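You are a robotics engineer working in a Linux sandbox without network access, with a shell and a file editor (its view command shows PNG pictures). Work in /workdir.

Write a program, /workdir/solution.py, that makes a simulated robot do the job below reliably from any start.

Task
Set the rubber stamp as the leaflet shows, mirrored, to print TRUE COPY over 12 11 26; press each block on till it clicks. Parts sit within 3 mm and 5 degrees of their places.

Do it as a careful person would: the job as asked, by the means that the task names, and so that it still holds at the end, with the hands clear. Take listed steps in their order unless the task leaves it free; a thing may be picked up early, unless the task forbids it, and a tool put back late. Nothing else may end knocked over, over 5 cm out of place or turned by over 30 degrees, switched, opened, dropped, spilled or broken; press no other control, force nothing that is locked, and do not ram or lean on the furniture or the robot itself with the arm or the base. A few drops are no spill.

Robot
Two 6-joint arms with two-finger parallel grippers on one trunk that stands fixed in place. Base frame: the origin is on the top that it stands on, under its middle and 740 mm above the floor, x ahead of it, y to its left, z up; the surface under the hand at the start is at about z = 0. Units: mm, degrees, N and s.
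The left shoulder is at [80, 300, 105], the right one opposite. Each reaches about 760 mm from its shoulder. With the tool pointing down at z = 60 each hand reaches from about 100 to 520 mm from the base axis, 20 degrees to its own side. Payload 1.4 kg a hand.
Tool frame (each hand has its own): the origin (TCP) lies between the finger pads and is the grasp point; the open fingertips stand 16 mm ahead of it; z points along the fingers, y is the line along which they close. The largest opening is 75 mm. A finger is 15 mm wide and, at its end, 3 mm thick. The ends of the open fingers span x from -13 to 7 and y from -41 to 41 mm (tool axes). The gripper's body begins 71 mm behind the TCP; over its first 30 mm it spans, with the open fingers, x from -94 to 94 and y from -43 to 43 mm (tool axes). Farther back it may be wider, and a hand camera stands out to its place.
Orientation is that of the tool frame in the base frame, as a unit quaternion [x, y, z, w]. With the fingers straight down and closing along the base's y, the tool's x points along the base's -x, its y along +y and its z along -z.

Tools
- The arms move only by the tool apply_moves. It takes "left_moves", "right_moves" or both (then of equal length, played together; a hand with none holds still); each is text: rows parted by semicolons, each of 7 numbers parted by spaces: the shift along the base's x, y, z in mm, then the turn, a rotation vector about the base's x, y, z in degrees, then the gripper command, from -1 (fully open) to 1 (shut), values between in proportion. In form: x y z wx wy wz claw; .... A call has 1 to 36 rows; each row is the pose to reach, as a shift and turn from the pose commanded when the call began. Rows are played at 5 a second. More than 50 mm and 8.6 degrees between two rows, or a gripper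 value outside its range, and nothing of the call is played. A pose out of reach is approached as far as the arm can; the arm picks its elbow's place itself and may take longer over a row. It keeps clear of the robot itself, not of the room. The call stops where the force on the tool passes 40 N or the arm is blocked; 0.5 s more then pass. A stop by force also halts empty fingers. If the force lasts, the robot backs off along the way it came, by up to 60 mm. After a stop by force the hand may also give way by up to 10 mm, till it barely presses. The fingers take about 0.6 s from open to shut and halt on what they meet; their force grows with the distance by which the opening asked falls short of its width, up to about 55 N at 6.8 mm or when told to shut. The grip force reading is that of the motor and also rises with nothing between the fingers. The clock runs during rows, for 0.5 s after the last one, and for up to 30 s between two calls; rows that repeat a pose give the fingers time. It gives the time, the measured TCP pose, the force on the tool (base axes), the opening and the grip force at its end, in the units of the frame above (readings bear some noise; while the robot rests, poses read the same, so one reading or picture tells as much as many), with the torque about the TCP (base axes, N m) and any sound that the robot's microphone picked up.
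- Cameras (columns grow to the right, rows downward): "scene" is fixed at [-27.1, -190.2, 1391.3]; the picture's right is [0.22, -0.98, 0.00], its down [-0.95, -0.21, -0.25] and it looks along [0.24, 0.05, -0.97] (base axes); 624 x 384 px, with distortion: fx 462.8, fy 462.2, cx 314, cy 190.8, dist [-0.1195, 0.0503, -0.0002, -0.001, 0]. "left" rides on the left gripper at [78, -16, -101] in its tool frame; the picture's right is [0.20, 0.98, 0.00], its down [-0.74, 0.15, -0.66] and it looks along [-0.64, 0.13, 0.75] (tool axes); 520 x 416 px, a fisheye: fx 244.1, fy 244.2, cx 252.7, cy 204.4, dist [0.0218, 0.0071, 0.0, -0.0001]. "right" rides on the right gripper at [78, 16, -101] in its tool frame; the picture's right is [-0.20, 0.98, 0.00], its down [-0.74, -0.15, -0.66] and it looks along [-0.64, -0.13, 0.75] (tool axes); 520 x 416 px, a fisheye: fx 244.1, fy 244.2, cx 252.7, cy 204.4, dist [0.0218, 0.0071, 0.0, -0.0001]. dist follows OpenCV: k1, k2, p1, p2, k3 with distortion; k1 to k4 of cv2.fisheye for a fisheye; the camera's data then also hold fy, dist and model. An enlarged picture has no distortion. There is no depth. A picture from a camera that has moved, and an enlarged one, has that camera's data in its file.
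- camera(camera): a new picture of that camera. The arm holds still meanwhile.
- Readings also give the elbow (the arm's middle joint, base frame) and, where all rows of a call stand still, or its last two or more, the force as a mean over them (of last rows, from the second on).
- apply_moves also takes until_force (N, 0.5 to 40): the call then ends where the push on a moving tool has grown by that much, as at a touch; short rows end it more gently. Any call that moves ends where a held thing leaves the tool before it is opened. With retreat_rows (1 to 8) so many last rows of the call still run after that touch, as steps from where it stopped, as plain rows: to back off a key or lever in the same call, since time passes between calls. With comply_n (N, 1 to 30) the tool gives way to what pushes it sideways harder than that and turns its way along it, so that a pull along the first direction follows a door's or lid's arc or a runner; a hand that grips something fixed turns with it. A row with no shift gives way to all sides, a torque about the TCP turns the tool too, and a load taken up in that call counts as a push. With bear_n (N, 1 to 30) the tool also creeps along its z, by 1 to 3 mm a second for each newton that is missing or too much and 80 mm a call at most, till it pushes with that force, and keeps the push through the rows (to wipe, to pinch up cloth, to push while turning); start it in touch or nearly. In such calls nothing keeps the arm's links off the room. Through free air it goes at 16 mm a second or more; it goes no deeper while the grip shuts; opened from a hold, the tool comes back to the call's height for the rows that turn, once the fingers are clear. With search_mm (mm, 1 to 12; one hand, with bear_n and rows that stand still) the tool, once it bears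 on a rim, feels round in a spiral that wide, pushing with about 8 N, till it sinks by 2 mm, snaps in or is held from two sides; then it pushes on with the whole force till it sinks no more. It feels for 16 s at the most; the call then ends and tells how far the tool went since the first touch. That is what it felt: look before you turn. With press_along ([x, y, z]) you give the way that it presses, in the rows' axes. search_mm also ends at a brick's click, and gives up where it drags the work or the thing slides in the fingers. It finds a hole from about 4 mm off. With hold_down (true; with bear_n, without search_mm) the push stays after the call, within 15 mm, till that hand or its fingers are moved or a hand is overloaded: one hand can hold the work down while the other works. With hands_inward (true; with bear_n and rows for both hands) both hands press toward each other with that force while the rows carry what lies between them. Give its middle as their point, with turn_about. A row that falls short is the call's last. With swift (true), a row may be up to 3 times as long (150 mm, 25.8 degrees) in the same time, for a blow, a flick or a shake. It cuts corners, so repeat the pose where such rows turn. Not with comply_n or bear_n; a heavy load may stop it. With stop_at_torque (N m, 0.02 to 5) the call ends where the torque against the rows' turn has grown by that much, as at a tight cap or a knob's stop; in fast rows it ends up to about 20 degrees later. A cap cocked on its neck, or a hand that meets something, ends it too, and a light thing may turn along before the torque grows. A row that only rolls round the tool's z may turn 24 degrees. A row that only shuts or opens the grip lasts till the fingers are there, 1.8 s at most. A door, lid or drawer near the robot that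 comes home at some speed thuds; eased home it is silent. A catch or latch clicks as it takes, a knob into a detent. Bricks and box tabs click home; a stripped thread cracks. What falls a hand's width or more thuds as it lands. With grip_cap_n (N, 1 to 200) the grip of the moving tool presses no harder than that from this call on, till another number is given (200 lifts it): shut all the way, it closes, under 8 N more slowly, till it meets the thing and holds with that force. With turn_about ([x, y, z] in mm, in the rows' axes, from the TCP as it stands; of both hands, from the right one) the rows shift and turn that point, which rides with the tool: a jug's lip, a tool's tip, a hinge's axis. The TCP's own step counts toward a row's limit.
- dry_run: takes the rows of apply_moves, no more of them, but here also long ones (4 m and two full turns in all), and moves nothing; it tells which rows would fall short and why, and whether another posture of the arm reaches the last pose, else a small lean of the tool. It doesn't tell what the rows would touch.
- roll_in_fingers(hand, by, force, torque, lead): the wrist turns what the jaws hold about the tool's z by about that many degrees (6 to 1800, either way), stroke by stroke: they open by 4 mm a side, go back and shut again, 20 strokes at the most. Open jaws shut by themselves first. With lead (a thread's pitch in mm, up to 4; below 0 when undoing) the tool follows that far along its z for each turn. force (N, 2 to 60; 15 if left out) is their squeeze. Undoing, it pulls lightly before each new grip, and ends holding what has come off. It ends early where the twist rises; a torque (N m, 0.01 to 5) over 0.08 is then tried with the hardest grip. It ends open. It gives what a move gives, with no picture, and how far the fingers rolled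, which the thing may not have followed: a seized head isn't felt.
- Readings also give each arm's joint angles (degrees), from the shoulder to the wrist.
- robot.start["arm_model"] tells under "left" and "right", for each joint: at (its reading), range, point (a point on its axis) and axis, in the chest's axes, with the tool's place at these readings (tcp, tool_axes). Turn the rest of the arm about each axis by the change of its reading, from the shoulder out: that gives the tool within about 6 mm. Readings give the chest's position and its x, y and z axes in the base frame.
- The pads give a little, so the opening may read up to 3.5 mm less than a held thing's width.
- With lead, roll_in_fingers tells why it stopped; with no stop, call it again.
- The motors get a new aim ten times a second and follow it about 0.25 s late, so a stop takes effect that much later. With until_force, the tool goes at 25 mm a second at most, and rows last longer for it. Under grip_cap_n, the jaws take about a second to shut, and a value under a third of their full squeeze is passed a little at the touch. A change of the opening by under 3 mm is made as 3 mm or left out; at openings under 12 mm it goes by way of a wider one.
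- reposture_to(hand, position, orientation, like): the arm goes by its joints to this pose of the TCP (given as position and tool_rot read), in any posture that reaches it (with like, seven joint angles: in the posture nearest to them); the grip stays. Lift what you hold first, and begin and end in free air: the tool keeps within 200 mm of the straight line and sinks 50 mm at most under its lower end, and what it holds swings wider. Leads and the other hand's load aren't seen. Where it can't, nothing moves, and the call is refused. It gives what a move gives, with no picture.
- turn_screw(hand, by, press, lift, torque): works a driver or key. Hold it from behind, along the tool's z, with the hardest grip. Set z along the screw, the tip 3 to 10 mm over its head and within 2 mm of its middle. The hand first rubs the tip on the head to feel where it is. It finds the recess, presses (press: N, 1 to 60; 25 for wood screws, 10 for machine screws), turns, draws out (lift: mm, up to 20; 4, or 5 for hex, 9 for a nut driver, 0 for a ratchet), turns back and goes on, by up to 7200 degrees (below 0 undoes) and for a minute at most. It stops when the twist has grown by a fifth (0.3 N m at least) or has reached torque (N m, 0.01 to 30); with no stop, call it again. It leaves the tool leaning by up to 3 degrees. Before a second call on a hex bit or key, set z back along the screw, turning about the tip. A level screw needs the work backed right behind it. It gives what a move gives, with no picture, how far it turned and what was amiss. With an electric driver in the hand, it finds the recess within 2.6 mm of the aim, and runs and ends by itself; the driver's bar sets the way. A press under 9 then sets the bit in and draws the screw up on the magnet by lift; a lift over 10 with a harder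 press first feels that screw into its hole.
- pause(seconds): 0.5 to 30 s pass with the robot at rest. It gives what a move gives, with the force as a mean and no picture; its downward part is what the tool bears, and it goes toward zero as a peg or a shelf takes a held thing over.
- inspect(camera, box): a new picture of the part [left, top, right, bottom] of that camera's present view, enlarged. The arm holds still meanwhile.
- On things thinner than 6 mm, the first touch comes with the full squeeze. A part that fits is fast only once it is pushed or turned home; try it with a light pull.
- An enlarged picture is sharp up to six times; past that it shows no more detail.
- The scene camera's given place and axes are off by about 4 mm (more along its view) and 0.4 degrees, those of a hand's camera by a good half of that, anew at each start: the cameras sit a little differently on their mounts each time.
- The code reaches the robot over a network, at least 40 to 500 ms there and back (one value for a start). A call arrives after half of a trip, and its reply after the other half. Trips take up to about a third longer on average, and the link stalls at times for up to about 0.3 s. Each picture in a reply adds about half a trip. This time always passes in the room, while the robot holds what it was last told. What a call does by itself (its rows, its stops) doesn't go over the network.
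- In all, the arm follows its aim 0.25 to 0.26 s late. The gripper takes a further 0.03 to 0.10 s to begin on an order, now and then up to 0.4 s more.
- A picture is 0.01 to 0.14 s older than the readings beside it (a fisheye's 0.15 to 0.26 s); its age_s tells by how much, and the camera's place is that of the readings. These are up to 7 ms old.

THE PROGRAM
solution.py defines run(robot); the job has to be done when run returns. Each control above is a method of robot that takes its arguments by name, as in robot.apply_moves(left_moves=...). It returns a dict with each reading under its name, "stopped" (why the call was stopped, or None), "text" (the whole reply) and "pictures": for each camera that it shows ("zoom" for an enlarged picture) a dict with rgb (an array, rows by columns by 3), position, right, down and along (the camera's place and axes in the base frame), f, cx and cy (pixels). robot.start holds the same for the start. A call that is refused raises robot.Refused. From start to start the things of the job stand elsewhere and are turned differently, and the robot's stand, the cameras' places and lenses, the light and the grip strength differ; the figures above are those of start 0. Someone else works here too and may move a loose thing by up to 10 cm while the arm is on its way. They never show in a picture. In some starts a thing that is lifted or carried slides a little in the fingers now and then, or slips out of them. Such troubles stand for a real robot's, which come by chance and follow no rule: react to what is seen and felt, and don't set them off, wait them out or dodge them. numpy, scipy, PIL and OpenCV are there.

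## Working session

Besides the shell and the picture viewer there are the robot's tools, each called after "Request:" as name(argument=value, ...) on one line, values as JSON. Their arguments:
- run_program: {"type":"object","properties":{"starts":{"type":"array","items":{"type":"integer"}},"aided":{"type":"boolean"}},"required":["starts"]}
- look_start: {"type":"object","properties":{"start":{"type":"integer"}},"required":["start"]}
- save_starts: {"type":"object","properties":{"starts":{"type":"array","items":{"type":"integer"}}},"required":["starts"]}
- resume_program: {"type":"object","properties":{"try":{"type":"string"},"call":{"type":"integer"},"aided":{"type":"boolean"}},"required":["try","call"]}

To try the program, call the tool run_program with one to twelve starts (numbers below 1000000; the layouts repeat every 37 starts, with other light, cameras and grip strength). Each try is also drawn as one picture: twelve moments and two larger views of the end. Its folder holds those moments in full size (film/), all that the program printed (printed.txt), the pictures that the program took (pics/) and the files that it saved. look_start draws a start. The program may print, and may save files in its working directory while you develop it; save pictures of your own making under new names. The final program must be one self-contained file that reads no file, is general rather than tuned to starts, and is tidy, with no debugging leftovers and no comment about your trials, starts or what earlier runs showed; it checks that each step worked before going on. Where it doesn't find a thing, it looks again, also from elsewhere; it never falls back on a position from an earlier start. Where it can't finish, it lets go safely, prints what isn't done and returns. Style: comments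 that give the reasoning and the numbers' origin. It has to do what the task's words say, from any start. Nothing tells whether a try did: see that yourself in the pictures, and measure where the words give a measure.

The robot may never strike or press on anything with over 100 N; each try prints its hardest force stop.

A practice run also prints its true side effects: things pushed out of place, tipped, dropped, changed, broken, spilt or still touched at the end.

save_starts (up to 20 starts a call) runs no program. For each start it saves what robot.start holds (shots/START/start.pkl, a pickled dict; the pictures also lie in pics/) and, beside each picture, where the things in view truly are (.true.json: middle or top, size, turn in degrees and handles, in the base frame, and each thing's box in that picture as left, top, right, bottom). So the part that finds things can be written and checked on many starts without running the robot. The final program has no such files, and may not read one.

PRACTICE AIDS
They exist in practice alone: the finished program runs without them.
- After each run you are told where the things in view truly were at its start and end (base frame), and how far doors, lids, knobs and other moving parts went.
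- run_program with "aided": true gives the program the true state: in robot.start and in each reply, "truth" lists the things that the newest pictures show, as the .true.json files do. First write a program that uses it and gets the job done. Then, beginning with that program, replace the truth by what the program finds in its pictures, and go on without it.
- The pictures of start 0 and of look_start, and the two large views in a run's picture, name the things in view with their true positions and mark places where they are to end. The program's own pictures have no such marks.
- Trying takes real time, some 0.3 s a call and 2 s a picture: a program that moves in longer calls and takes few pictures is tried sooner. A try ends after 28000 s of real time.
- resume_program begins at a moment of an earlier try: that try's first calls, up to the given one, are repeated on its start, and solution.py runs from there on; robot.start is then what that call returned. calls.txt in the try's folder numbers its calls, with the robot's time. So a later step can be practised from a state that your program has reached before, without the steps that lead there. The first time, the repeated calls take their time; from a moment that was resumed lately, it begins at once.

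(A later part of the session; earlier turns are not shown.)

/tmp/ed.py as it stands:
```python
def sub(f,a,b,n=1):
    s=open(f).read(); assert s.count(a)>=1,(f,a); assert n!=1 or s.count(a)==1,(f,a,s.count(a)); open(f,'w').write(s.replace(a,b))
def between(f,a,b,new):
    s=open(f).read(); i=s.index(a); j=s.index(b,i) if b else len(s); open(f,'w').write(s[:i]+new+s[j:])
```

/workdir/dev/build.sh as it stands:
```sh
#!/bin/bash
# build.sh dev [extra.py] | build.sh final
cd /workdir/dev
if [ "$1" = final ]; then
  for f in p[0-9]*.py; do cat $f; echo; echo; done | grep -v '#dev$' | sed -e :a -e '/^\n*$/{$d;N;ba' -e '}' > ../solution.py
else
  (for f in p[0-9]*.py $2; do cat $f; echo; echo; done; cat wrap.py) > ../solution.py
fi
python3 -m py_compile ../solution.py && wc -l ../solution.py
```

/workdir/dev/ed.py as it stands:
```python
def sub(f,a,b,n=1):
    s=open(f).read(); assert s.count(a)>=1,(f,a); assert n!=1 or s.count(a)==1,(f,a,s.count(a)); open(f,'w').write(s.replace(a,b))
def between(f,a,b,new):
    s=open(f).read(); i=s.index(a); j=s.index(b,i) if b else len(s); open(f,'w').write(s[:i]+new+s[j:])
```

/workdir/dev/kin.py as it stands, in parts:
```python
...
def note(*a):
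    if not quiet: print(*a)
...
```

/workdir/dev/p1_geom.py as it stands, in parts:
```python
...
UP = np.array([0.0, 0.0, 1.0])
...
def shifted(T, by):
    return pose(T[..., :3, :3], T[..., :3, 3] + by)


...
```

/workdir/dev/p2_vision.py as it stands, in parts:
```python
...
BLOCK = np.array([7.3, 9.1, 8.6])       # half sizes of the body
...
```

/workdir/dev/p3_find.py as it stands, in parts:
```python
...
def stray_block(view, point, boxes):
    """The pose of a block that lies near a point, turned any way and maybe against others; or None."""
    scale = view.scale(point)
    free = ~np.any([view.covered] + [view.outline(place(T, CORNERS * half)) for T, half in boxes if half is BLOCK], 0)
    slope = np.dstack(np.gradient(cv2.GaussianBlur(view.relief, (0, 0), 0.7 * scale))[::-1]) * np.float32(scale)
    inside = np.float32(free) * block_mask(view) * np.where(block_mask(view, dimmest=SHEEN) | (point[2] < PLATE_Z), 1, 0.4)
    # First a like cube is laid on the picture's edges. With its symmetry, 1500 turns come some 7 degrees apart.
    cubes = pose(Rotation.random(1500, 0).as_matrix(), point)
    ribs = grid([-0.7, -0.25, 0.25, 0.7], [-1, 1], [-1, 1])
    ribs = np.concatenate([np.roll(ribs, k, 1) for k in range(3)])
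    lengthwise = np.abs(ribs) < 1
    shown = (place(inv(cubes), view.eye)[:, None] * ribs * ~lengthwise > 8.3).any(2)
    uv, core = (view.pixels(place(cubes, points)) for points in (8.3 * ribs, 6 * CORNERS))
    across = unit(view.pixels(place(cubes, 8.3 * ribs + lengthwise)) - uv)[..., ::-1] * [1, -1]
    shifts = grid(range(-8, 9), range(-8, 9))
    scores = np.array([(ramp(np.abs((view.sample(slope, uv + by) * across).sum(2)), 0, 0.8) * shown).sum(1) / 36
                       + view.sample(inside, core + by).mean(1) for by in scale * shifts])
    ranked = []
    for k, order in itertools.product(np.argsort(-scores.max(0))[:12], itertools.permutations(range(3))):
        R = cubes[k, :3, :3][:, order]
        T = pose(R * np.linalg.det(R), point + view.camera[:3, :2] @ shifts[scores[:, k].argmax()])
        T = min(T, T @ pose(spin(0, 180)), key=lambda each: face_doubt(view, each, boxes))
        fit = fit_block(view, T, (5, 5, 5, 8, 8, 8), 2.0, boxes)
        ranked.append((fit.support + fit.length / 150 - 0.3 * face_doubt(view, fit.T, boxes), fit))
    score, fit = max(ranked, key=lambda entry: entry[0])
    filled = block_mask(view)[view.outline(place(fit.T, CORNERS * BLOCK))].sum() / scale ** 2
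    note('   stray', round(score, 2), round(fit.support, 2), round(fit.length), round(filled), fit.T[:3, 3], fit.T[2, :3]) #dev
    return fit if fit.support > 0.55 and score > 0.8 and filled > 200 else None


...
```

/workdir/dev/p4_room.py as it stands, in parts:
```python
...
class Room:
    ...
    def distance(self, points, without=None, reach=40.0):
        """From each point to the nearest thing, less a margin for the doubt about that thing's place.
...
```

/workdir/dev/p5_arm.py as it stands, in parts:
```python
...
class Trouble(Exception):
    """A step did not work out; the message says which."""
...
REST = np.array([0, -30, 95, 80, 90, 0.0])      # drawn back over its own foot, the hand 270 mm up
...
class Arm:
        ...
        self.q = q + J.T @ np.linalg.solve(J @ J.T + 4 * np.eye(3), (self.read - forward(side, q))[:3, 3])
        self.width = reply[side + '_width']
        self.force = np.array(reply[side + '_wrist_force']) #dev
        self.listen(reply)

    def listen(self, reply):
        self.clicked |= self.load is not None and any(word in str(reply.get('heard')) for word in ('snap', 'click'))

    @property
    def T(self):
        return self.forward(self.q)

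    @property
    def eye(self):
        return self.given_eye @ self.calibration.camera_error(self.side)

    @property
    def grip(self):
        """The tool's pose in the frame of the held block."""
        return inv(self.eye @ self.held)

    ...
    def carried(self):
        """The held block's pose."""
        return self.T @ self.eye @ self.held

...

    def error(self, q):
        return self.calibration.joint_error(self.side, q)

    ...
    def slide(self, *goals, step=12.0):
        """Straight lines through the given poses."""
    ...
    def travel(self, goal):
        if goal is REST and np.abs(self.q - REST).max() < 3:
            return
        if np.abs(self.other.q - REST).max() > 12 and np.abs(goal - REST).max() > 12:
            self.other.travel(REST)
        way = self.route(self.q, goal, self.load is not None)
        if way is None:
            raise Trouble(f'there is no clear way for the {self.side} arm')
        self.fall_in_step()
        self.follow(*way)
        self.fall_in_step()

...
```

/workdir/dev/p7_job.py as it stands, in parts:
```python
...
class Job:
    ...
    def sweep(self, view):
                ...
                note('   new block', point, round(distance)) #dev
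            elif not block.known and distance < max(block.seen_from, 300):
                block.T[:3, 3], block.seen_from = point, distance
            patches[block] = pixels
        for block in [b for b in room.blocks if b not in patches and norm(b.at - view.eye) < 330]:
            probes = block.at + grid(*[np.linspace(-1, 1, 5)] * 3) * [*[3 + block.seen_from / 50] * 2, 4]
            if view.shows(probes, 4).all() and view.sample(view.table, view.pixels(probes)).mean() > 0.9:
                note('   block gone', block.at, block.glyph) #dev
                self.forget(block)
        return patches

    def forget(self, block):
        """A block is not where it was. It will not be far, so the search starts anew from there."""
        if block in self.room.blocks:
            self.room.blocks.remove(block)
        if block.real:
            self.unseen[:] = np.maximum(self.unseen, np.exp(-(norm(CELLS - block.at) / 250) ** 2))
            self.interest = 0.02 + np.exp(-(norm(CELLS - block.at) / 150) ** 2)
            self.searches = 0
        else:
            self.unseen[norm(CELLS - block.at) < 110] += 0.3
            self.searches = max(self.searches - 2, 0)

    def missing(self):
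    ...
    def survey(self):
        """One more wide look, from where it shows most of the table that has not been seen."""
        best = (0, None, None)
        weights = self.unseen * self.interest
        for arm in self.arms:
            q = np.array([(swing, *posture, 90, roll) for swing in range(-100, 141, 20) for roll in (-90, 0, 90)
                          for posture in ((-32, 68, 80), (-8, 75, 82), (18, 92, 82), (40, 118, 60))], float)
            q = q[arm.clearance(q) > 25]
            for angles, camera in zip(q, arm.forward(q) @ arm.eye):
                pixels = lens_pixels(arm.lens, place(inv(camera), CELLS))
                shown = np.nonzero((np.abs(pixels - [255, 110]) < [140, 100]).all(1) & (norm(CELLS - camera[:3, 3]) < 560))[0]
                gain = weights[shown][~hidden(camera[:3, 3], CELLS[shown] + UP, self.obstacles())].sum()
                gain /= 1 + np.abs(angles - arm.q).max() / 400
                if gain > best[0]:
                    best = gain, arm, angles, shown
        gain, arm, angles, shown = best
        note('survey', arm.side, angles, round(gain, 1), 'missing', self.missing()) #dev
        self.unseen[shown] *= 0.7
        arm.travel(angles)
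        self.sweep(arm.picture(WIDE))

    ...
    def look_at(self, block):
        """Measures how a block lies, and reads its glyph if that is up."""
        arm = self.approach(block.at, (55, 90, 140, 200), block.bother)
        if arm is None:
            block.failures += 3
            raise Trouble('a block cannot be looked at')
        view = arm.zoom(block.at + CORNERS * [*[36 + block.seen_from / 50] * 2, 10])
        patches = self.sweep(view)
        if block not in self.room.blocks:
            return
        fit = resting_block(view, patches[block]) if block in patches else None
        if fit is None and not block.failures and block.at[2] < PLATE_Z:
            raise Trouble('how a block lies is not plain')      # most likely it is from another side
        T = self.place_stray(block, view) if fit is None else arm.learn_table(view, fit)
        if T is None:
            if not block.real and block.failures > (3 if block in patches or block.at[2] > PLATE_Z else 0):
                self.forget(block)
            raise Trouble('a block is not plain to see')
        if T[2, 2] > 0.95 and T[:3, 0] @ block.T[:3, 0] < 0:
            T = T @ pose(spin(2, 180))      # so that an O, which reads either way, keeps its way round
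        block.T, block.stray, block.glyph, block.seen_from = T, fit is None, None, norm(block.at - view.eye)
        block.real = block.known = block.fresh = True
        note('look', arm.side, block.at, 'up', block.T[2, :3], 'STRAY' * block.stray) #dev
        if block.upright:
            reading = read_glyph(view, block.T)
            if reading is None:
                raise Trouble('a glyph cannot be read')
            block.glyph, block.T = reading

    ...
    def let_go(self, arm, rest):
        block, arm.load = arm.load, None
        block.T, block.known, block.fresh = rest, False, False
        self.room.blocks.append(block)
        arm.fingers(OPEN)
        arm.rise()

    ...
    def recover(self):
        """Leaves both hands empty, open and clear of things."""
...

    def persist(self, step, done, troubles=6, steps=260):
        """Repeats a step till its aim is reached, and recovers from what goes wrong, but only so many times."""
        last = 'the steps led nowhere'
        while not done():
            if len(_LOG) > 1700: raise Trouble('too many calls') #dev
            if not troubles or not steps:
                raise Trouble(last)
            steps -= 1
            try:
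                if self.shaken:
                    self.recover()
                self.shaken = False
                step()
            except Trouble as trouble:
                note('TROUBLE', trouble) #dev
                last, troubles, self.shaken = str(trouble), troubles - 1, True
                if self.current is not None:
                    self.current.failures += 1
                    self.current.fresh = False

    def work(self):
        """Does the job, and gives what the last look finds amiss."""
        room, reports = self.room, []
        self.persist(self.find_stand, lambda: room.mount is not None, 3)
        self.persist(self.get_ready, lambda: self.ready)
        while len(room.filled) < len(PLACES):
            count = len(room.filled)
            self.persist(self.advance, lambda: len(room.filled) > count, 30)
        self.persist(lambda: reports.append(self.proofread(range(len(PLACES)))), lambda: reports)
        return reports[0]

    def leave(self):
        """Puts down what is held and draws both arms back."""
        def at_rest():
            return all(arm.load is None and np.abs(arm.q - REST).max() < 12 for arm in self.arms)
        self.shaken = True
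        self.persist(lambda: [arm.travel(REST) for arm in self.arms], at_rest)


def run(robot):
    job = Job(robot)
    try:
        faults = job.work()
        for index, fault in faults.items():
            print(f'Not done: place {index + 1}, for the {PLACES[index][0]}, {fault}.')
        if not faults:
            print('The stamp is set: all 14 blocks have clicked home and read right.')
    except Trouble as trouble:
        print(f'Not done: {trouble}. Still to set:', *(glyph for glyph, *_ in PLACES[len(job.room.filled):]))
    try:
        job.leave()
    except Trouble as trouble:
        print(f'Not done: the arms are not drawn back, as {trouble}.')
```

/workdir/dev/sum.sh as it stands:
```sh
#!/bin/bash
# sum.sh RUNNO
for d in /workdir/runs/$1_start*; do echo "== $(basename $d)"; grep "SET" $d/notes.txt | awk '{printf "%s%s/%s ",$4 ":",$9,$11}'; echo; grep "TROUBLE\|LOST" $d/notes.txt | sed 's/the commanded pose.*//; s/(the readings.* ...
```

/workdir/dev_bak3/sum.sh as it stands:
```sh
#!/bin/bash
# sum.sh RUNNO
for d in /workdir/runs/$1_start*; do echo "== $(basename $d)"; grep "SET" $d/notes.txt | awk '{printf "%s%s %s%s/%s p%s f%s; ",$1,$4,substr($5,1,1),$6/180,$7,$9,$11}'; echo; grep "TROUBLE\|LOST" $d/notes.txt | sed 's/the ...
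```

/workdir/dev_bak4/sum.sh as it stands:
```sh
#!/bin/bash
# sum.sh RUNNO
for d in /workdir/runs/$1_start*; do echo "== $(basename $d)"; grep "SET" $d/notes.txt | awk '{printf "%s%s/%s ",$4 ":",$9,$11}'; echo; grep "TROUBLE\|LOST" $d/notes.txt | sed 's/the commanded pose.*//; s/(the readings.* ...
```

```bash
cd /workdir/dev; cat > /tmp/a.py <<'EOF'
exec(open('ed.py').read())
sub('p3_find.py',"    return fit if fit.support > 0.55 and score > 0.8 and filled > 200 else None\n",
"    return fit if fit.support > 0.6 and score > 1.1 and filled > 200 else None     # blocks score 1.4, clutter 0.9\n")
f='p7_job.py'
sub(f,'''            self.searches = max(self.searches - 2, 0)
''','')
sub(f,'''            block.failures += 3
''','''            self.forget(block)
''')
sub(f,"        best = (0, None, None)\n","        best = (0, None, None, None)\n")
sub(f,'''        gain, arm, angles, shown = best
''','''        gain, arm, angles, shown = best
        if arm is None:
            raise Trouble('there is no room for a wide look')
''')
between(f,"    def persist(","    def work(",'''    def persist(self, step, done, troubles=6, steps=300):
        """Repeats a step till its aim is reached, and recovers from what goes wrong, but only so many times."""
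        last = 'the steps led nowhere'
        while not done():
            if len(_LOG) > 1700 and steps < 250: raise Trouble('too many calls') #dev
            if not troubles or not steps:
                raise Trouble(last)
            steps -= 1
            try:
                if self.shaken:
                    self.recover()
                self.shaken = False
                step()
            # A picture that shows nothing of what was expected can leave a fit without a solution.
            except (Trouble, self.robot.Refused, ValueError, cv2.error) as trouble:
                note('TROUBLE', trouble, '' if isinstance(trouble, Trouble) else traceback.format_exc()) #dev
                last, block, self.shaken = str(trouble), self.current, True
                troubles -= block is None or block.real     # finding that a patch is no block does not count
                if block is not None:
                    block.failures, block.fresh = block.failures + 1, False

''')
between(f,"    def leave(self):","def run(",'''    def leave(self):
        """Puts down what is held and draws both arms back."""
        self.current, self.shaken = None, True
        try:
            self.persist(self.recover, lambda: all(arm.load is None for arm in self.arms))
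        except Trouble:
            # No free place can be reached, so the block is set down on whatever is under it.
            for arm in (arm for arm in self.arms if arm.load is not None):
                gap = self.room.distance(arm.carried[None, :3, 3], reach=400)[0]
                arm.slide(shifted(arm.T, min(BLOCK[2] - gap, 0) * UP))
                self.let_go(arm, arm.carried)
        for arm in sorted(self.arms, key=lambda arm: -np.abs(arm.q - REST).max()):
            self.persist(lambda: arm.travel(REST), lambda: arm.resting)


''')
f='p5_arm.py'
sub(f,'''        if goal is REST and np.abs(self.q - REST).max() < 3:
            return
        if np.abs(self.other.q - REST).max() > 12 and np.abs(goal - REST).max() > 12:
            self.other.travel(REST)
''','''        """Goes to joint angles by a clear way, once the other arm has drawn back."""
        if goal is not REST:
            self.other.travel(REST)
        elif self.resting:
            return
''')
sub(f,'''    def error(self, q):''','''    @property
    def resting(self):
        return np.abs(self.q - REST).max() < 5

    def error(self, q):''')
EOF
python3 - < /tmp/a.py; ./build.sh dev; rm -rf ../dev_bak4; cp -r /workdir/dev /workdir/dev_bak4
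```

```text
2363 ../solution.py
```

Request:
run_program(starts=[15,16,17,19,20,23,59,38,42,49,46,43])

```text
start 15: the program ran to its end; ended at 1338 s after 663 calls; force stops 0; side effects: none; picture: runs/025_start15/film.png
truly, at the start (base frame, mm): letter t block middle [405.0, -142.0, 7.0], turned -73.0 degrees; letter r block middle [132.0, 158.0, 7.0], turned 13.0 degrees; letter u block middle [222.0, 129.0, 7.0], turned 21.0 degrees; letter e block middle [426.0, -64.0, 7.0], turned -132.0 degrees; letter c block middle [377.0, -30.0, 7.0], turned 6.0 degrees; letter o block middle [282.0, 134.0, 7.0], turned -42.0 degrees; letter p block middle [421.0, -304.0, 7.0], turned 114.0 degrees; letter y block middle [52.0, 67.0, 7.0], turned -16.0 degrees; figure one block middle [226.0, -90.0, 7.0], turned -59.0 degrees; figure two block middle [351.0, 30.0, 7.0], turned -83.0 degrees; figure one block middle [190.0, -329.0, 7.0], turned 80.0 degrees; figure one block middle [194.0, -217.0, 7.0], turned -145.0 degrees; figure two block middle [289.0, 182.0, 7.0], turned -45.0 degrees; figure six block middle [237.0, -166.0, 7.0], turned -38.0 degrees; stamp mount middle [290.0, -50.0, 51.0], turned -77.0 degrees; leaflet middle [585.0, 29.0, 133.0], turned -81.0 degrees
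truly, at the end (base frame, mm): letter t block middle [323.0, -104.0, 91.0], turned -76.0 degrees; letter r block middle [320.0, -89.0, 91.0], turned -76.0 degrees; letter u block middle [316.0, -73.0, 91.0], turned -76.0 degrees; letter e block middle [312.0, -58.0, 91.0], turned -76.0 degrees; letter c block middle [306.0, -33.0, 91.0], turned -77.0 degrees; letter o block middle [303.0, -17.0, 91.0], turned -77.0 degrees; letter p block middle [299.0, -2.0, 91.0], turned -76.0 degrees; letter y block middle [295.0, 14.0, 91.0], turned -76.0 degrees; figure one block middle [272.0, -62.0, 91.0], turned -76.0 degrees; figure two block middle [278.0, -87.0, 91.0], turned -77.0 degrees; figure one block middle [282.0, -103.0, 91.0], turned -76.0 degrees; figure one block middle [268.0, -47.0, 91.0], turned -76.0 degrees; figure two block middle [263.0, -22.0, 91.0], turned -77.0 degrees; figure six block middle [259.0, -6.0, 91.0], turned -77.0 degrees; stamp mount middle [290.0, -50.0, 51.0], turned -77.0 degrees
The stamp is set: all 14 blocks have clicked home and read right.
calls 663 real s 2086 cpu 69

start 16: the program ran to its end; ended at 1195 s after 662 calls; force stops 0; side effects: none; picture: runs/025_start16/film.png
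truly, at the start (base frame, mm): letter t block middle [300.0, -374.0, 7.0], turned -180.0 degrees; letter r block middle [190.0, -147.0, 7.0], turned -40.0 degrees; letter u block middle [396.0, 96.0, 7.0], turned 63.0 degrees; letter e block middle [70.0, 23.0, 7.0], turned -19.0 degrees; letter c block middle [178.0, -289.0, 7.0], turned 51.0 degrees; letter o block middle [259.0, 147.0, 7.0], turned -79.0 degrees; letter p block middle [369.0, 18.0, 7.0], turned -146.0 degrees; letter y block middle [244.0, 89.0, 7.0], turned 76.0 degrees; figure one block middle [299.0, 112.0, 7.0], turned 101.0 degrees; figure two block middle [242.0, -259.0, 7.0], turned 17.0 degrees; figure one block middle [373.0, -55.0, 7.0], turned -143.0 degrees; figure one block middle [168.0, -58.0, 7.0], turned 162.0 degrees; figure two block middle [199.0, 38.0, 7.0], turned -72.0 degrees; figure six block middle [170.0, 140.0, 7.0], turned 107.0 degrees; stamp mount middle [267.0, -83.0, 51.0], turned -86.0 degrees; leaflet middle [568.0, -64.0, 133.0], turned -89.0 degrees
truly, at the end (base frame, mm): letter t block middle [290.0, -142.0, 91.0], turned -86.0 degrees; letter r block middle [289.0, -127.0, 91.0], turned -86.0 degrees; letter u block middle [288.0, -111.0, 91.0], turned -86.0 degrees; letter e block middle [287.0, -95.0, 91.0], turned -86.0 degrees; letter c block middle [285.0, -69.0, 91.0], turned -86.0 degrees; letter o block middle [284.0, -53.0, 91.0], turned -86.0 degrees; letter p block middle [283.0, -37.0, 91.0], turned -87.0 degrees; letter y block middle [282.0, -21.0, 91.0], turned -86.0 degrees; figure one block middle [247.0, -93.0, 91.0], turned -86.0 degrees; figure two block middle [248.0, -118.0, 91.0], turned -86.0 degrees; figure one block middle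 [249.0, -134.0, 91.0], turned -86.0 degrees; figure one block middle [246.0, -77.0, 91.0], turned -86.0 degrees; figure two block middle [244.0, -51.0, 91.0], turned -86.0 degrees; figure six block middle [243.0, -35.0, 91.0], turned -86.0 degrees; stamp mount middle [266.0, -83.0, 51.0], turned -86.0 degrees; leaflet middle [568.0, -64.0, 133.0], turned -89.0 degrees
The stamp is set: all 14 blocks have clicked home and read right.
calls 662 real s 1978 cpu 70

start 17: the program ran to its end; ended at 1193 s after 655 calls; force stops 0; side effects: none; picture: runs/025_start17/film.png
truly, at the start (base frame, mm): letter t block middle [163.0, 115.0, 7.0], turned -114.0 degrees; letter r block middle [147.0, 289.0, 7.0], turned -89.0 degrees; letter u block middle [334.0, -90.0, 7.0], turned 124.0 degrees; letter e block middle [167.0, -83.0, 7.0], turned -35.0 degrees; letter c block middle [307.0, -148.0, 7.0], turned -59.0 degrees; letter o block middle [451.0, 250.0, 7.0], turned 160.0 degrees; letter p block middle [416.0, 74.0, 7.0], turned 48.0 degrees; letter y block middle [185.0, -29.0, 7.0], turned 169.0 degrees; figure one block middle [208.0, -272.0, 7.0], turned -148.0 degrees; figure two block middle [197.0, 197.0, 7.0], turned 9.0 degrees; figure one block middle [203.0, -193.0, 7.0], turned 99.0 degrees; figure one block middle [247.0, -152.0, 7.0], turned -160.0 degrees; figure two block middle [440.0, 10.0, 7.0], turned 72.0 degrees; figure six block middle [449.0, 187.0, 7.0], turned -174.0 degrees; leaflet middle [567.0, -149.0, 133.0], turned -92.0 degrees; stamp mount middle [268.0, 2.0, 51.0], turned -98.0 degrees
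truly, at the end (base frame, mm): letter t block middle [279.0, -61.0, 91.0], turned -97.0 degrees; letter r block middle [281.0, -45.0, 91.0], turned -98.0 degrees; letter u block middle [283.0, -29.0, 91.0], turned -97.0 degrees; letter e block middle [285.0, -13.0, 91.0], turned -98.0 degrees; letter c block middle [289.0, 12.0, 91.0], turned -98.0 degrees; letter o block middle [291.0, 28.0, 91.0], turned -98.0 degrees; letter p block middle [293.0, 44.0, 91.0], turned -98.0 degrees; letter y block middle [296.0, 60.0, 91.0], turned -98.0 degrees; figure one block middle [241.0, -44.0, 91.0], turned -97.0 degrees; figure two block middle [252.0, 38.0, 91.0], turned -98.0 degrees; figure one block middle [249.0, 13.0, 91.0], turned -98.0 degrees; figure one block middle [246.0, -3.0, 91.0], turned -97.0 degrees; figure two block middle [243.0, -28.0, 91.0], turned -97.0 degrees; figure six block middle [254.0, 54.0, 91.0], turned -98.0 degrees; stamp mount middle [267.0, 2.0, 51.0], turned -98.0 degrees; leaflet middle [567.0, -149.0, 133.0], turned -92.0 degrees
The stamp is set: all 14 blocks have clicked home and read right.
calls 655 real s 1947 cpu 71

start 19: the program ran to its end; ended at 1251 s after 690 calls; force stops 0; side effects: none; picture: runs/025_start19/film.png
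truly, at the start (base frame, mm): letter t block middle [458.0, 11.0, 7.0], turned -96.0 degrees; letter r block middle [374.0, -157.0, 7.0], turned -11.0 degrees; letter u block middle [207.0, -88.0, 7.0], turned -58.0 degrees; letter e block middle [153.0, 30.0, 7.0], turned -43.0 degrees; letter c block middle [423.0, 72.0, 7.0], turned 101.0 degrees; letter o block middle [471.0, -85.0, 7.0], turned -89.0 degrees; letter p block middle [209.0, 106.0, 7.0], turned 38.0 degrees; letter y block middle [433.0, 140.0, 7.0], turned -7.0 degrees; figure one block middle [420.0, -138.0, 7.0], turned -45.0 degrees; figure two block middle [211.0, -30.0, 7.0], turned -104.0 degrees; figure one block middle [209.0, -220.0, 7.0], turned 177.0 degrees; figure one block middle [156.0, -49.0, 7.0], turned -167.0 degrees; figure two block middle [241.0, 162.0, 7.0], turned -59.0 degrees; figure six block middle [254.0, -102.0, 7.0], turned 120.0 degrees; stamp mount middle [311.0, -3.0, 51.0], turned -78.0 degrees; leaflet middle [621.0, -13.0, 133.0], turned -76.0 degrees
truly, at the end (base frame, mm): letter t block middle [343.0, -58.0, 91.0], turned -78.0 degrees; letter r block middle [339.0, -43.0, 91.0], turned -78.0 degrees; letter u block middle [336.0, -27.0, 91.0], turned -78.0 degrees; letter e block middle [333.0, -11.0, 91.0], turned -78.0 degrees; letter c block middle [328.0, 14.0, 91.0], turned -79.0 degrees; letter o block middle [325.0, 29.0, 91.0], turned -78.0 degrees; letter p block middle [321.0, 45.0, 91.0], turned -78.0 degrees; letter y block middle [318.0, 61.0, 91.0], turned -79.0 degrees; figure one block middle [293.0, -15.0, 91.0], turned -78.0 degrees; figure two block middle [298.0, -40.0, 91.0], turned -78.0 degrees; figure one block middle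 [301.0, -56.0, 91.0], turned -78.0 degrees; figure one block middle [290.0, 1.0, 91.0], turned -78.0 degrees; figure two block middle [284.0, 26.0, 91.0], turned -78.0 degrees; figure six block middle [281.0, 42.0, 91.0], turned -78.0 degrees; stamp mount middle [311.0, -3.0, 51.0], turned -78.0 degrees
The stamp is set: all 14 blocks have clicked home and read right.
calls 690 real s 2051 cpu 68

start 20: the program ran to its end; ended at 1215 s after 653 calls; force stops 0; side effects: none; picture: runs/025_start20/film.png
truly, at the start (base frame, mm): letter t block middle [420.0, -16.0, 7.0], turned -84.0 degrees; letter r block middle [200.0, 177.0, 7.0], turned 67.0 degrees; letter u block middle [125.0, -58.0, 7.0], turned 152.0 degrees; letter e block middle [202.0, -141.0, 7.0], turned 78.0 degrees; letter c block middle [214.0, -298.0, 7.0], turned 167.0 degrees; letter o block middle [235.0, 254.0, 7.0], turned 94.0 degrees; letter p block middle [374.0, -279.0, 7.0], turned -170.0 degrees; letter y block middle [151.0, 135.0, 7.0], turned -72.0 degrees; figure one block middle [354.0, 17.0, 7.0], turned 36.0 degrees; figure two block middle [383.0, 175.0, 7.0], turned -155.0 degrees; figure one block middle [156.0, -238.0, 7.0], turned 56.0 degrees; figure one block middle [394.0, -81.0, 7.0], turned 117.0 degrees; figure two block middle [179.0, -37.0, 7.0], turned -40.0 degrees; figure six block middle [370.0, 218.0, 7.0], turned 13.0 degrees; leaflet middle [560.0, 48.0, 133.0], turned -95.0 degrees; stamp mount middle [264.0, -15.0, 51.0], turned -90.0 degrees
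truly, at the end (base frame, mm): letter t block middle [283.0, -76.0, 91.0], turned -89.0 degrees; letter r block middle [283.0, -60.0, 91.0], turned -90.0 degrees; letter u block middle [283.0, -44.0, 91.0], turned -90.0 degrees; letter e block middle [283.0, -28.0, 91.0], turned -89.0 degrees; letter c block middle [284.0, -2.0, 91.0], turned -90.0 degrees; letter o block middle [284.0, 14.0, 91.0], turned -91.0 degrees; letter p block middle [284.0, 30.0, 91.0], turned -90.0 degrees; letter y block middle [284.0, 46.0, 91.0], turned -90.0 degrees; figure one block middle [244.0, -7.0, 91.0], turned -90.0 degrees; figure two block middle [244.0, 19.0, 91.0], turned -90.0 degrees; figure one block middle [244.0, -23.0, 91.0], turned -90.0 degrees; figure one block middle [243.0, -65.0, 91.0], turned -90.0 degrees; figure two block middle [243.0, -49.0, 91.0], turned -90.0 degrees; figure six block middle [244.0, 35.0, 91.0], turned -90.0 degrees; stamp mount middle [264.0, -15.0, 51.0], turned -90.0 degrees; leaflet middle [560.0, 48.0, 133.0], turned -95.0 degrees
The stamp is set: all 14 blocks have clicked home and read right.
calls 653 real s 2048 cpu 55

start 23: the program ran to its end; ended at 1360 s after 827 calls; force stops 0; side effects: none; picture: runs/025_start23/film.png
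truly, at the start (base frame, mm): letter t block middle [200.0, 41.0, 7.0], turned 56.0 degrees; letter r block middle [432.0, 170.0, 7.0], turned -28.0 degrees; letter u block middle [148.0, 6.0, 7.0], turned 91.0 degrees; letter e block middle [160.0, -119.0, 7.0], turned -57.0 degrees; letter c block middle [421.0, 46.0, 7.0], turned 43.0 degrees; letter o block middle [412.0, 126.0, 7.0], turned -106.0 degrees; letter p block middle [371.0, -137.0, 7.0], turned -71.0 degrees; letter y block middle [270.0, 266.0, 7.0], turned 49.0 degrees; figure one block middle [108.0, -187.0, 7.0], turned -19.0 degrees; figure two block middle [320.0, -91.0, 7.0], turned 91.0 degrees; figure one block middle [181.0, -256.0, 7.0], turned 128.0 degrees; figure one block middle [273.0, -125.0, 7.0], turned 158.0 degrees; figure two block middle [385.0, 227.0, 7.0], turned 77.0 degrees; figure six block middle [368.0, -82.0, 7.0], turned 172.0 degrees; leaflet middle [568.0, -90.0, 133.0], turned -113.0 degrees; stamp mount middle [312.0, 75.0, 51.0], turned -105.0 degrees
truly, at the end (base frame, mm): letter t block middle [315.0, 11.0, 91.0], turned -104.0 degrees; letter r block middle [319.0, 27.0, 91.0], turned -105.0 degrees; letter u block middle [324.0, 42.0, 91.0], turned -104.0 degrees; letter e block middle [328.0, 58.0, 91.0], turned -104.0 degrees; letter c block middle [334.0, 82.0, 91.0], turned -105.0 degrees; letter o block middle [338.0, 98.0, 91.0], turned -104.0 degrees; letter p block middle [342.0, 113.0, 91.0], turned -104.0 degrees; letter y block middle [347.0, 129.0, 91.0], turned -104.0 degrees; figure one block middle [290.0, 73.0, 91.0], turned -105.0 degrees; figure two block middle [284.0, 48.0, 91.0], turned -105.0 degrees; figure one block middle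 [280.0, 32.0, 91.0], turned -104.0 degrees; figure one block middle [294.0, 88.0, 91.0], turned -105.0 degrees; figure two block middle [301.0, 113.0, 91.0], turned -105.0 degrees; figure six block middle [305.0, 128.0, 91.0], turned -104.0 degrees; stamp mount middle [312.0, 75.0, 51.0], turned -105.0 degrees; leaflet middle [568.0, -90.0, 133.0], turned -113.0 degrees
The stamp is set: all 14 blocks have clicked home and read right.
calls 827 real s 2294 cpu 83

start 59: the program ran to its end; ended at 1131 s after 612 calls; force stops 0; side effects: none; picture: runs/025_start59/film.png
truly, at the start (base frame, mm): letter t block middle [380.0, 53.0, 7.0], turned -166.0 degrees; letter r block middle [279.0, 120.0, 7.0], turned -167.0 degrees; letter u block middle [158.0, -50.0, 7.0], turned 105.0 degrees; letter e block middle [114.0, 18.0, 7.0], turned 1.0 degrees; letter c block middle [343.0, -376.0, 7.0], turned -70.0 degrees; letter o block middle [331.0, 197.0, 7.0], turned -128.0 degrees; letter y block middle [276.0, 197.0, 7.0], turned 17.0 degrees; figure one block middle [143.0, -243.0, 7.0], turned -33.0 degrees; figure two block middle [452.0, -113.0, 7.0], turned -100.0 degrees; figure one block middle [411.0, -31.0, 7.0], turned -23.0 degrees; figure one block middle [284.0, -330.0, 7.0], turned 73.0 degrees; figure two block middle [338.0, 260.0, 7.0], turned -88.0 degrees; figure six block middle [164.0, 73.0, 7.0], turned 44.0 degrees; leaflet middle [620.0, -180.0, 133.0], turned -87.0 degrees; stamp mount middle [297.0, -63.0, 51.0], turned -92.0 degrees
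truly, at the end (base frame, mm): letter t block middle [315.0, -125.0, 91.0], turned -92.0 degrees; letter r block middle [315.0, -109.0, 91.0], turned -92.0 degrees; letter u block middle [316.0, -93.0, 91.0], turned -92.0 degrees; letter e block middle [316.0, -77.0, 91.0], turned -92.0 degrees; letter c block middle [317.0, -51.0, 91.0], turned -91.0 degrees; letter o block middle [317.0, -35.0, 91.0], turned -92.0 degrees; letter p block middle [318.0, -19.0, 91.0], turned -91.0 degrees; letter y block middle [318.0, -3.0, 91.0], turned -92.0 degrees; figure one block middle [276.0, -71.0, 91.0], turned -92.0 degrees; figure two block middle [276.0, -96.0, 91.0], turned -92.0 degrees; figure one block middle [277.0, -55.0, 91.0], turned -92.0 degrees; figure one block middle [275.0, -112.0, 91.0], turned -91.0 degrees; figure two block middle [278.0, -29.0, 91.0], turned -92.0 degrees; figure six block middle [278.0, -13.0, 91.0], turned -92.0 degrees; stamp mount middle [297.0, -63.0, 51.0], turned -92.0 degrees; leaflet middle [620.0, -180.0, 133.0], turned -87.0 degrees
The stamp is set: all 14 blocks have clicked home and read right.
calls 612 real s 1837 cpu 54

start 38: the program ran to its end; ended at 1216 s after 630 calls; force stops 0; side effects: none; picture: runs/025_start38/film.png
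truly, at the start (base frame, mm): letter t block middle [433.0, -390.0, 7.0], turned 158.0 degrees; letter r block middle [373.0, -221.0, 7.0], turned 40.0 degrees; letter u block middle [140.0, 121.0, 7.0], turned -9.0 degrees; letter e block middle [163.0, -78.0, 7.0], turned 124.0 degrees; letter c block middle [191.0, -446.0, 7.0], turned 54.0 degrees; letter o block middle [225.0, 44.0, 7.0], turned -42.0 degrees; letter p block middle [266.0, -316.0, 7.0], turned 101.0 degrees; letter y block middle [323.0, 92.0, 7.0], turned 45.0 degrees; figure one block middle [440.0, -22.0, 7.0], turned -138.0 degrees; figure one block middle [421.0, -110.0, 7.0], turned -99.0 degrees; figure one block middle [288.0, -412.0, 7.0], turned 56.0 degrees; figure two block middle [313.0, -269.0, 7.0], turned -105.0 degrees; figure six block middle [380.0, -124.0, 7.0], turned -151.0 degrees; leaflet middle [593.0, -257.0, 133.0], turned -90.0 degrees; stamp mount middle [296.0, -129.0, 51.0], turned -95.0 degrees
truly, at the end (base frame, mm): letter t block middle [310.0, -192.0, 91.0], turned -94.0 degrees; letter r block middle [311.0, -176.0, 91.0], turned -95.0 degrees; letter u block middle [313.0, -160.0, 91.0], turned -95.0 degrees; letter e block middle [314.0, -144.0, 91.0], turned -95.0 degrees; letter c block middle [317.0, -118.0, 91.0], turned -95.0 degrees; letter o block middle [318.0, -102.0, 91.0], turned -95.0 degrees; letter p block middle [320.0, -87.0, 91.0], turned -95.0 degrees; letter y block middle [321.0, -71.0, 91.0], turned -95.0 degrees; figure one block middle [275.0, -135.0, 91.0], turned -95.0 degrees; figure two block middle [279.0, -94.0, 91.0], turned -95.0 degrees; figure one block middle [276.0, -120.0, 91.0], turned -95.0 degrees; figure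 one block middle [271.0, -177.0, 91.0], turned -95.0 degrees; figure two block middle [273.0, -161.0, 91.0], turned -95.0 degrees; figure six block middle [280.0, -78.0, 91.0], turned -95.0 degrees; stamp mount middle [296.0, -129.0, 51.0], turned -95.0 degrees; leaflet middle [593.0, -257.0, 133.0], turned -90.0 degrees
The stamp is set: all 14 blocks have clicked home and read right.
calls 630 real s 2030 cpu 66

start 42: the program ran to its end; ended at 1550 s after 993 calls; force stops 0; side effects: none; picture: runs/025_start42/film.png
truly, at the start (base frame, mm): letter t block middle [378.0, -201.0, 7.0], turned -124.0 degrees; letter r block middle [433.0, 35.0, 7.0], turned 170.0 degrees; letter u block middle [242.0, 91.0, 7.0], turned -96.0 degrees; letter e block middle [555.0, 27.0, 7.0], turned -44.0 degrees; letter c block middle [410.0, -136.0, 7.0], turned 86.0 degrees; letter o block middle [557.0, -217.0, 7.0], turned -112.0 degrees; letter p block middle [450.0, 98.0, 7.0], turned 133.0 degrees; letter y block middle [373.0, 61.0, 7.0], turned 172.0 degrees; figure one block middle [628.0, -218.0, 7.0], turned 18.0 degrees; figure two block middle [284.0, -42.0, 7.0], turned 87.0 degrees; figure one block middle [571.0, 82.0, 7.0], turned -179.0 degrees; figure one block middle [497.0, 62.0, 7.0], turned 120.0 degrees; figure two block middle [311.0, -159.0, 7.0], turned -74.0 degrees; figure six block middle [369.0, -86.0, 7.0], turned -55.0 degrees; stamp mount middle [515.0, -71.0, 51.0], turned -10.0 degrees; leaflet middle [643.0, 223.0, 133.0], turned -3.0 degrees
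truly, at the end (base frame, mm): letter t block middle [578.0, -62.0, 91.0], turned -9.0 degrees; letter r block middle [562.0, -59.0, 91.0], turned -10.0 degrees; letter u block middle [546.0, -56.0, 91.0], turned -9.0 degrees; letter e block middle [530.0, -54.0, 91.0], turned -10.0 degrees; letter c block middle [505.0, -50.0, 91.0], turned -10.0 degrees; letter o block middle [489.0, -47.0, 91.0], turned -10.0 degrees; letter p block middle [474.0, -44.0, 91.0], turned -9.0 degrees; letter y block middle [458.0, -42.0, 91.0], turned -10.0 degrees; figure one block middle [560.0, -99.0, 91.0], turned -10.0 degrees; figure two block middle [478.0, -86.0, 91.0], turned -10.0 degrees; figure one block middle [503.0, -90.0, 91.0], turned -9.0 degrees; figure one block middle [519.0, -92.0, 91.0], turned -9.0 degrees; figure two block middle [544.0, -97.0, 91.0], turned -9.0 degrees; figure six block middle [462.0, -83.0, 91.0], turned -9.0 degrees; stamp mount middle [515.0, -71.0, 51.0], turned -10.0 degrees; leaflet middle [643.0, 223.0, 133.0], turned -3.0 degrees
The stamp is set: all 14 blocks have clicked home and read right.
calls 993 real s 2718 cpu 59

start 49: the program ran to its end; ended at 1379 s after 724 calls; force stops 0; side effects: none; picture: runs/025_start49/film.png
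truly, at the start (base frame, mm): letter t block middle [392.0, -135.0, 7.0], turned 89.0 degrees; letter r block middle [139.0, -235.0, 7.0], turned 41.0 degrees; letter u block middle [248.0, 143.0, 7.0], turned -113.0 degrees; letter e block middle [199.0, 21.0, 7.0], turned -150.0 degrees; letter c block middle [396.0, -493.0, 7.0], turned -103.0 degrees; letter o block middle [404.0, -49.0, 7.0], turned -110.0 degrees; letter p block middle [359.0, -309.0, 7.0], turned -28.0 degrees; letter y block middle [112.0, -31.0, 7.0], turned 176.0 degrees; figure one block middle [163.0, -94.0, 7.0], turned 120.0 degrees; figure two block middle [304.0, -271.0, 7.0], turned 131.0 degrees; figure one block middle [202.0, -210.0, 7.0], turned -111.0 degrees; figure one block middle [346.0, -262.0, 7.0], turned -13.0 degrees; figure two block middle [116.0, -92.0, 7.0], turned 35.0 degrees; figure six block middle [272.0, 50.0, 7.0], turned -103.0 degrees; leaflet middle [588.0, -226.0, 133.0], turned -94.0 degrees; stamp mount middle [283.0, -129.0, 51.0], turned -92.0 degrees
truly, at the end (base frame, mm): letter t block middle [300.0, -191.0, 91.0], turned -92.0 degrees; letter r block middle [300.0, -175.0, 91.0], turned -92.0 degrees; letter u block middle [301.0, -159.0, 91.0], turned -92.0 degrees; letter e block middle [302.0, -143.0, 91.0], turned -92.0 degrees; letter c block middle [303.0, -117.0, 91.0], turned -92.0 degrees; letter o block middle [303.0, -101.0, 91.0], turned -92.0 degrees; letter p block middle [304.0, -85.0, 91.0], turned -92.0 degrees; letter y block middle [305.0, -69.0, 91.0], turned -92.0 degrees; figure one block middle [263.0, -120.0, 91.0], turned -92.0 degrees; figure two block middle [261.0, -162.0, 91.0], turned -92.0 degrees; figure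 one block middle [262.0, -136.0, 91.0], turned -92.0 degrees; figure one block middle [260.0, -178.0, 91.0], turned -92.0 degrees; figure two block middle [264.0, -95.0, 91.0], turned -92.0 degrees; figure six block middle [264.0, -79.0, 91.0], turned -92.0 degrees; stamp mount middle [282.0, -129.0, 51.0], turned -92.0 degrees; leaflet middle [588.0, -226.0, 133.0], turned -94.0 degrees
The stamp is set: all 14 blocks have clicked home and read right.
calls 724 real s 2223 cpu 83

start 46: the program ran to its end; ended at 1196 s after 685 calls; force stops 0; side effects: none; picture: runs/025_start46/film.png
truly, at the start (base frame, mm): letter t block middle [370.0, -247.0, 7.0], turned 48.0 degrees; letter r block middle [414.0, 81.0, 7.0], turned 88.0 degrees; letter u block middle [325.0, 55.0, 7.0], turned -102.0 degrees; letter e block middle [257.0, 31.0, 7.0], turned 146.0 degrees; letter c block middle [499.0, -200.0, 7.0], turned -119.0 degrees; letter o block middle [149.0, 14.0, 7.0], turned 138.0 degrees; letter p block middle [313.0, -280.0, 7.0], turned 128.0 degrees; letter y block middle [168.0, -224.0, 7.0], turned -12.0 degrees; figure one block middle [489.0, -89.0, 7.0], turned -152.0 degrees; figure two block middle [272.0, 199.0, 7.0], turned 11.0 degrees; figure one block middle [399.0, -292.0, 7.0], turned 73.0 degrees; figure one block middle [335.0, -327.0, 7.0], turned 153.0 degrees; figure two block middle [392.0, -84.0, 7.0], turned 16.0 degrees; figure six block middle [223.0, -245.0, 7.0], turned 52.0 degrees; stamp mount middle [296.0, -143.0, 51.0], turned -77.0 degrees; leaflet middle [613.0, -18.0, 133.0], turned -78.0 degrees
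truly, at the end (base frame, mm): letter t block middle [329.0, -198.0, 91.0], turned -76.0 degrees; letter r block middle [325.0, -183.0, 91.0], turned -76.0 degrees; letter u block middle [321.0, -167.0, 91.0], turned -76.0 degrees; letter e block middle [318.0, -152.0, 91.0], turned -76.0 degrees; letter c block middle [312.0, -127.0, 91.0], turned -77.0 degrees; letter o block middle [308.0, -111.0, 91.0], turned -77.0 degrees; letter p block middle [304.0, -96.0, 91.0], turned -76.0 degrees; letter y block middle [300.0, -80.0, 91.0], turned -77.0 degrees; figure one block middle [274.0, -141.0, 91.0], turned -76.0 degrees; figure two block middle [268.0, -116.0, 91.0], turned -77.0 degrees; figure one block middle [278.0, -156.0, 91.0], turned -77.0 degrees; figure one block middle [287.0, -197.0, 91.0], turned -76.0 degrees; figure two block middle [283.0, -181.0, 91.0], turned -76.0 degrees; figure six block middle [264.0, -100.0, 91.0], turned -76.0 degrees; stamp mount middle [295.0, -144.0, 51.0], turned -77.0 degrees
The stamp is set: all 14 blocks have clicked home and read right.
calls 685 real s 1964 cpu 63

start 43: the program ran to its end; ended at 1380 s after 744 calls; force stops 0; side effects: none; picture: runs/025_start43/film.png
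truly, at the start (base frame, mm): letter t block middle [22.0, -166.0, 7.0], turned -90.0 degrees; letter r block middle [151.0, -116.0, 7.0], turned 51.0 degrees; letter u block middle [400.0, 77.0, 7.0], turned -13.0 degrees; letter e block middle [337.0, -100.0, 7.0], turned -90.0 degrees; letter c block middle [181.0, -230.0, 7.0], turned -111.0 degrees; letter o block middle [389.0, -3.0, 7.0], turned -79.0 degrees; letter p block middle [127.0, 60.0, 7.0], turned -105.0 degrees; letter y block middle [286.0, 232.0, 7.0], turned 47.0 degrees; figure one block middle [256.0, -353.0, 7.0], turned -38.0 degrees; figure two block middle [147.0, 178.0, 7.0], turned -88.0 degrees; figure one block middle [385.0, -178.0, 7.0], turned 6.0 degrees; figure one block middle [415.0, -259.0, 7.0], turned -131.0 degrees; figure two block middle [384.0, 128.0, 7.0], turned -152.0 degrees; figure six block middle [221.0, 237.0, 7.0], turned -175.0 degrees; leaflet middle [589.0, -168.0, 133.0], turned -98.0 degrees; stamp mount middle [285.0, -29.0, 51.0], turned -99.0 degrees
truly, at the end (base frame, mm): letter t block middle [295.0, -93.0, 91.0], turned -98.0 degrees; letter r block middle [297.0, -77.0, 91.0], turned -98.0 degrees; letter u block middle [300.0, -61.0, 91.0], turned -98.0 degrees; letter e block middle [302.0, -45.0, 91.0], turned -98.0 degrees; letter c block middle [306.0, -20.0, 91.0], turned -98.0 degrees; letter o block middle [309.0, -4.0, 91.0], turned -98.0 degrees; letter p block middle [311.0, 12.0, 91.0], turned -99.0 degrees; letter y block middle [313.0, 27.0, 91.0], turned -98.0 degrees; figure one block middle [257.0, -76.0, 91.0], turned -98.0 degrees; figure two block middle [260.0, -60.0, 91.0], turned -99.0 degrees; figure one block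 middle [266.0, -19.0, 91.0], turned -99.0 degrees; figure one block middle [263.0, -35.0, 91.0], turned -99.0 degrees; figure two block middle [270.0, 7.0, 91.0], turned -99.0 degrees; figure six block middle [272.0, 22.0, 91.0], turned -99.0 degrees; stamp mount middle [284.0, -30.0, 51.0], turned -99.0 degrees; leaflet middle [589.0, -168.0, 133.0], turned -98.0 degrees
The stamp is set: all 14 blocks have clicked home and read right.
calls 744 real s 2231 cpu 70
```

```bash
cd /workdir/dev; bash sum.sh 025 2>&1 | cut -c1-220 | head -150; wc -l p*.py; cat build.sh
```

```text
== 025_start15
T:1/19 R:1/19 U:1/19 E:1/19 C:1/23 O:1/19 P:1/23 Y:1/19 1:1/0 2:1/0 1:1/0 1:1/0 2:4/0 6:1/14 
  3x how a block lies is not plain  @ 76 535 545
== 025_start16
T:1/23 R:1/23 U:1/23 E:2/19 C:2/19 O:1/19 P:1/14 Y:1/19 1:1/0 2:1/14 1:1/0 1:1/14 2:1/0 6:1/0 
  1x how a block lies is not plain  @ 79
  2x the fingers did not get down round a block  @ 84 200
  1x a block has been moved  @ 90
== 025_start17
T:1/19 R:1/19 U:1/19 E:1/19 C:1/14 O:1/23 P:1/19 Y:3/14 1:1/0 2:4/0 1:1/0 1:1/14 2:1/14 6:1/14 
  1x a block has been moved  @ 51
  1x how a block lies is not plain  @ 239
  1x the block sits badly in the fingers  @ 492
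== 025_start19
T:1/19 R:1/14 U:1/0 E:1/23 C:6/19 O:1/14 P:2/19 Y:1/23 1:1/14 2:1/0 1:1/0 1:1/0 2:1/14 6:2/14 
  3x the block sits badly in the fingers  @ 237 403 656
== 025_start20
T:2/23 R:4/23 U:1/19 E:2/19 C:1/23 O:1/23 P:3/14 Y:1/19 1:1/0 2:2/0 1:1/0 1:1/14 2:3/0 6:1/0 
  1x the block sits badly in the fingers  @ 527
== 025_start23
T:1/23 R:1/19 U:7/23 E:6/23 C:2/14 O:2/19 P:3/14 Y:10/14 1:1/0 2:2/14 1:4/14 1:2/0 2:2/0 6:6/14 
  1x a block has been moved  @ 52
  5x a block is not plain to see  @ 57 59 61 63 65
== 025_start38
T:1/19 R:1/0 U:1/23 E:1/19 C:1/19 O:1/14 P:1/23 Y:1/19 1:1/0 2:1/14 1:1/14 1:4/0 2:1/0 6:1/14 
  2x the block sits badly in the fingers  @ 446 601
== 025_start42
T:11/19 R:2/14 U:3/19 E:2/23 C:1/19 O:5/14 P:2/19 Y:1/19 1:4/14 2:1/0 1:7/14 1:9/31 2:9/14 6:1/14 
  1x the fingers did not get down round a block  @ 840
== 025_start43
T:3/14 R:1/19 U:1/19 E:2/14 C:5/14 O:2/14 P:1/19 Y:1/14 1:2/14 2:1/14 1:2/14 1:2/14 2:1/0 6:1/0 
  1x the right arm stopped in row 13 (right hand): the held thing left the tool;  @ 327
  1x LOST [413.17  68.41  61.75 @ 328
  1x how a block lies is not plain  @ 428
  1x the block sits badly in the fingers  @ 671
== 025_start46
T:1/14 R:1/14 U:1/14 E:1/19 C:1/14 O:1/19 P:3/23 Y:1/19 1:1/14 2:2/14 1:2/0 1:1/14 2:1/14 6:1/14 
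  2x how a block lies is not plain  @ 295 629
  1x the block sits badly in the fingers  @ 597
== 025_start49
T:1/23 R:1/23 U:1/23 E:1/19 C:2/23 O:1/19 P:1/19 Y:1/19 1:1/0 2:1/0 1:1/0 1:1/0 2:1/0 6:1/0 
  4x the block sits badly in the fingers  @ 249 434 507 561
  1x the fingers did not get down round a block  @ 374
== 025_start59
T:3/14 R:1/23 U:1/14 E:1/23 C:4/19 O:1/14 P:2/14 Y:1/19 1:2/0 2:1/14 1:1/0 1:1/0 2:2/14 6:1/14 
  1x the block sits badly in the fingers  @ 289
   183 p1_geom.py
   286 p2_vision.py
   343 p3_find.py
   160 p4_room.py
   479 p5_arm.py
   211 p6_plan.py
   653 p7_job.py
    10 pics.py
    32 pnp.py
  2357 total
#!/bin/bash
# build.sh dev [extra.py] | build.sh final
cd /workdir/dev
if [ "$1" = final ]; then
  for f in p[0-9]*.py; do cat $f; echo; echo; done | grep -v '#dev$' | sed -e :a -e '/^\n*$/{$d;N;ba' -e '}' > ../solution.py
else
  (for f in p[0-9]*.py $2; do cat $f; echo; echo; done; cat wrap.py) > ../solution.py
fi
python3 -m py_compile ../solution.py && wc -l ../solution.py
```

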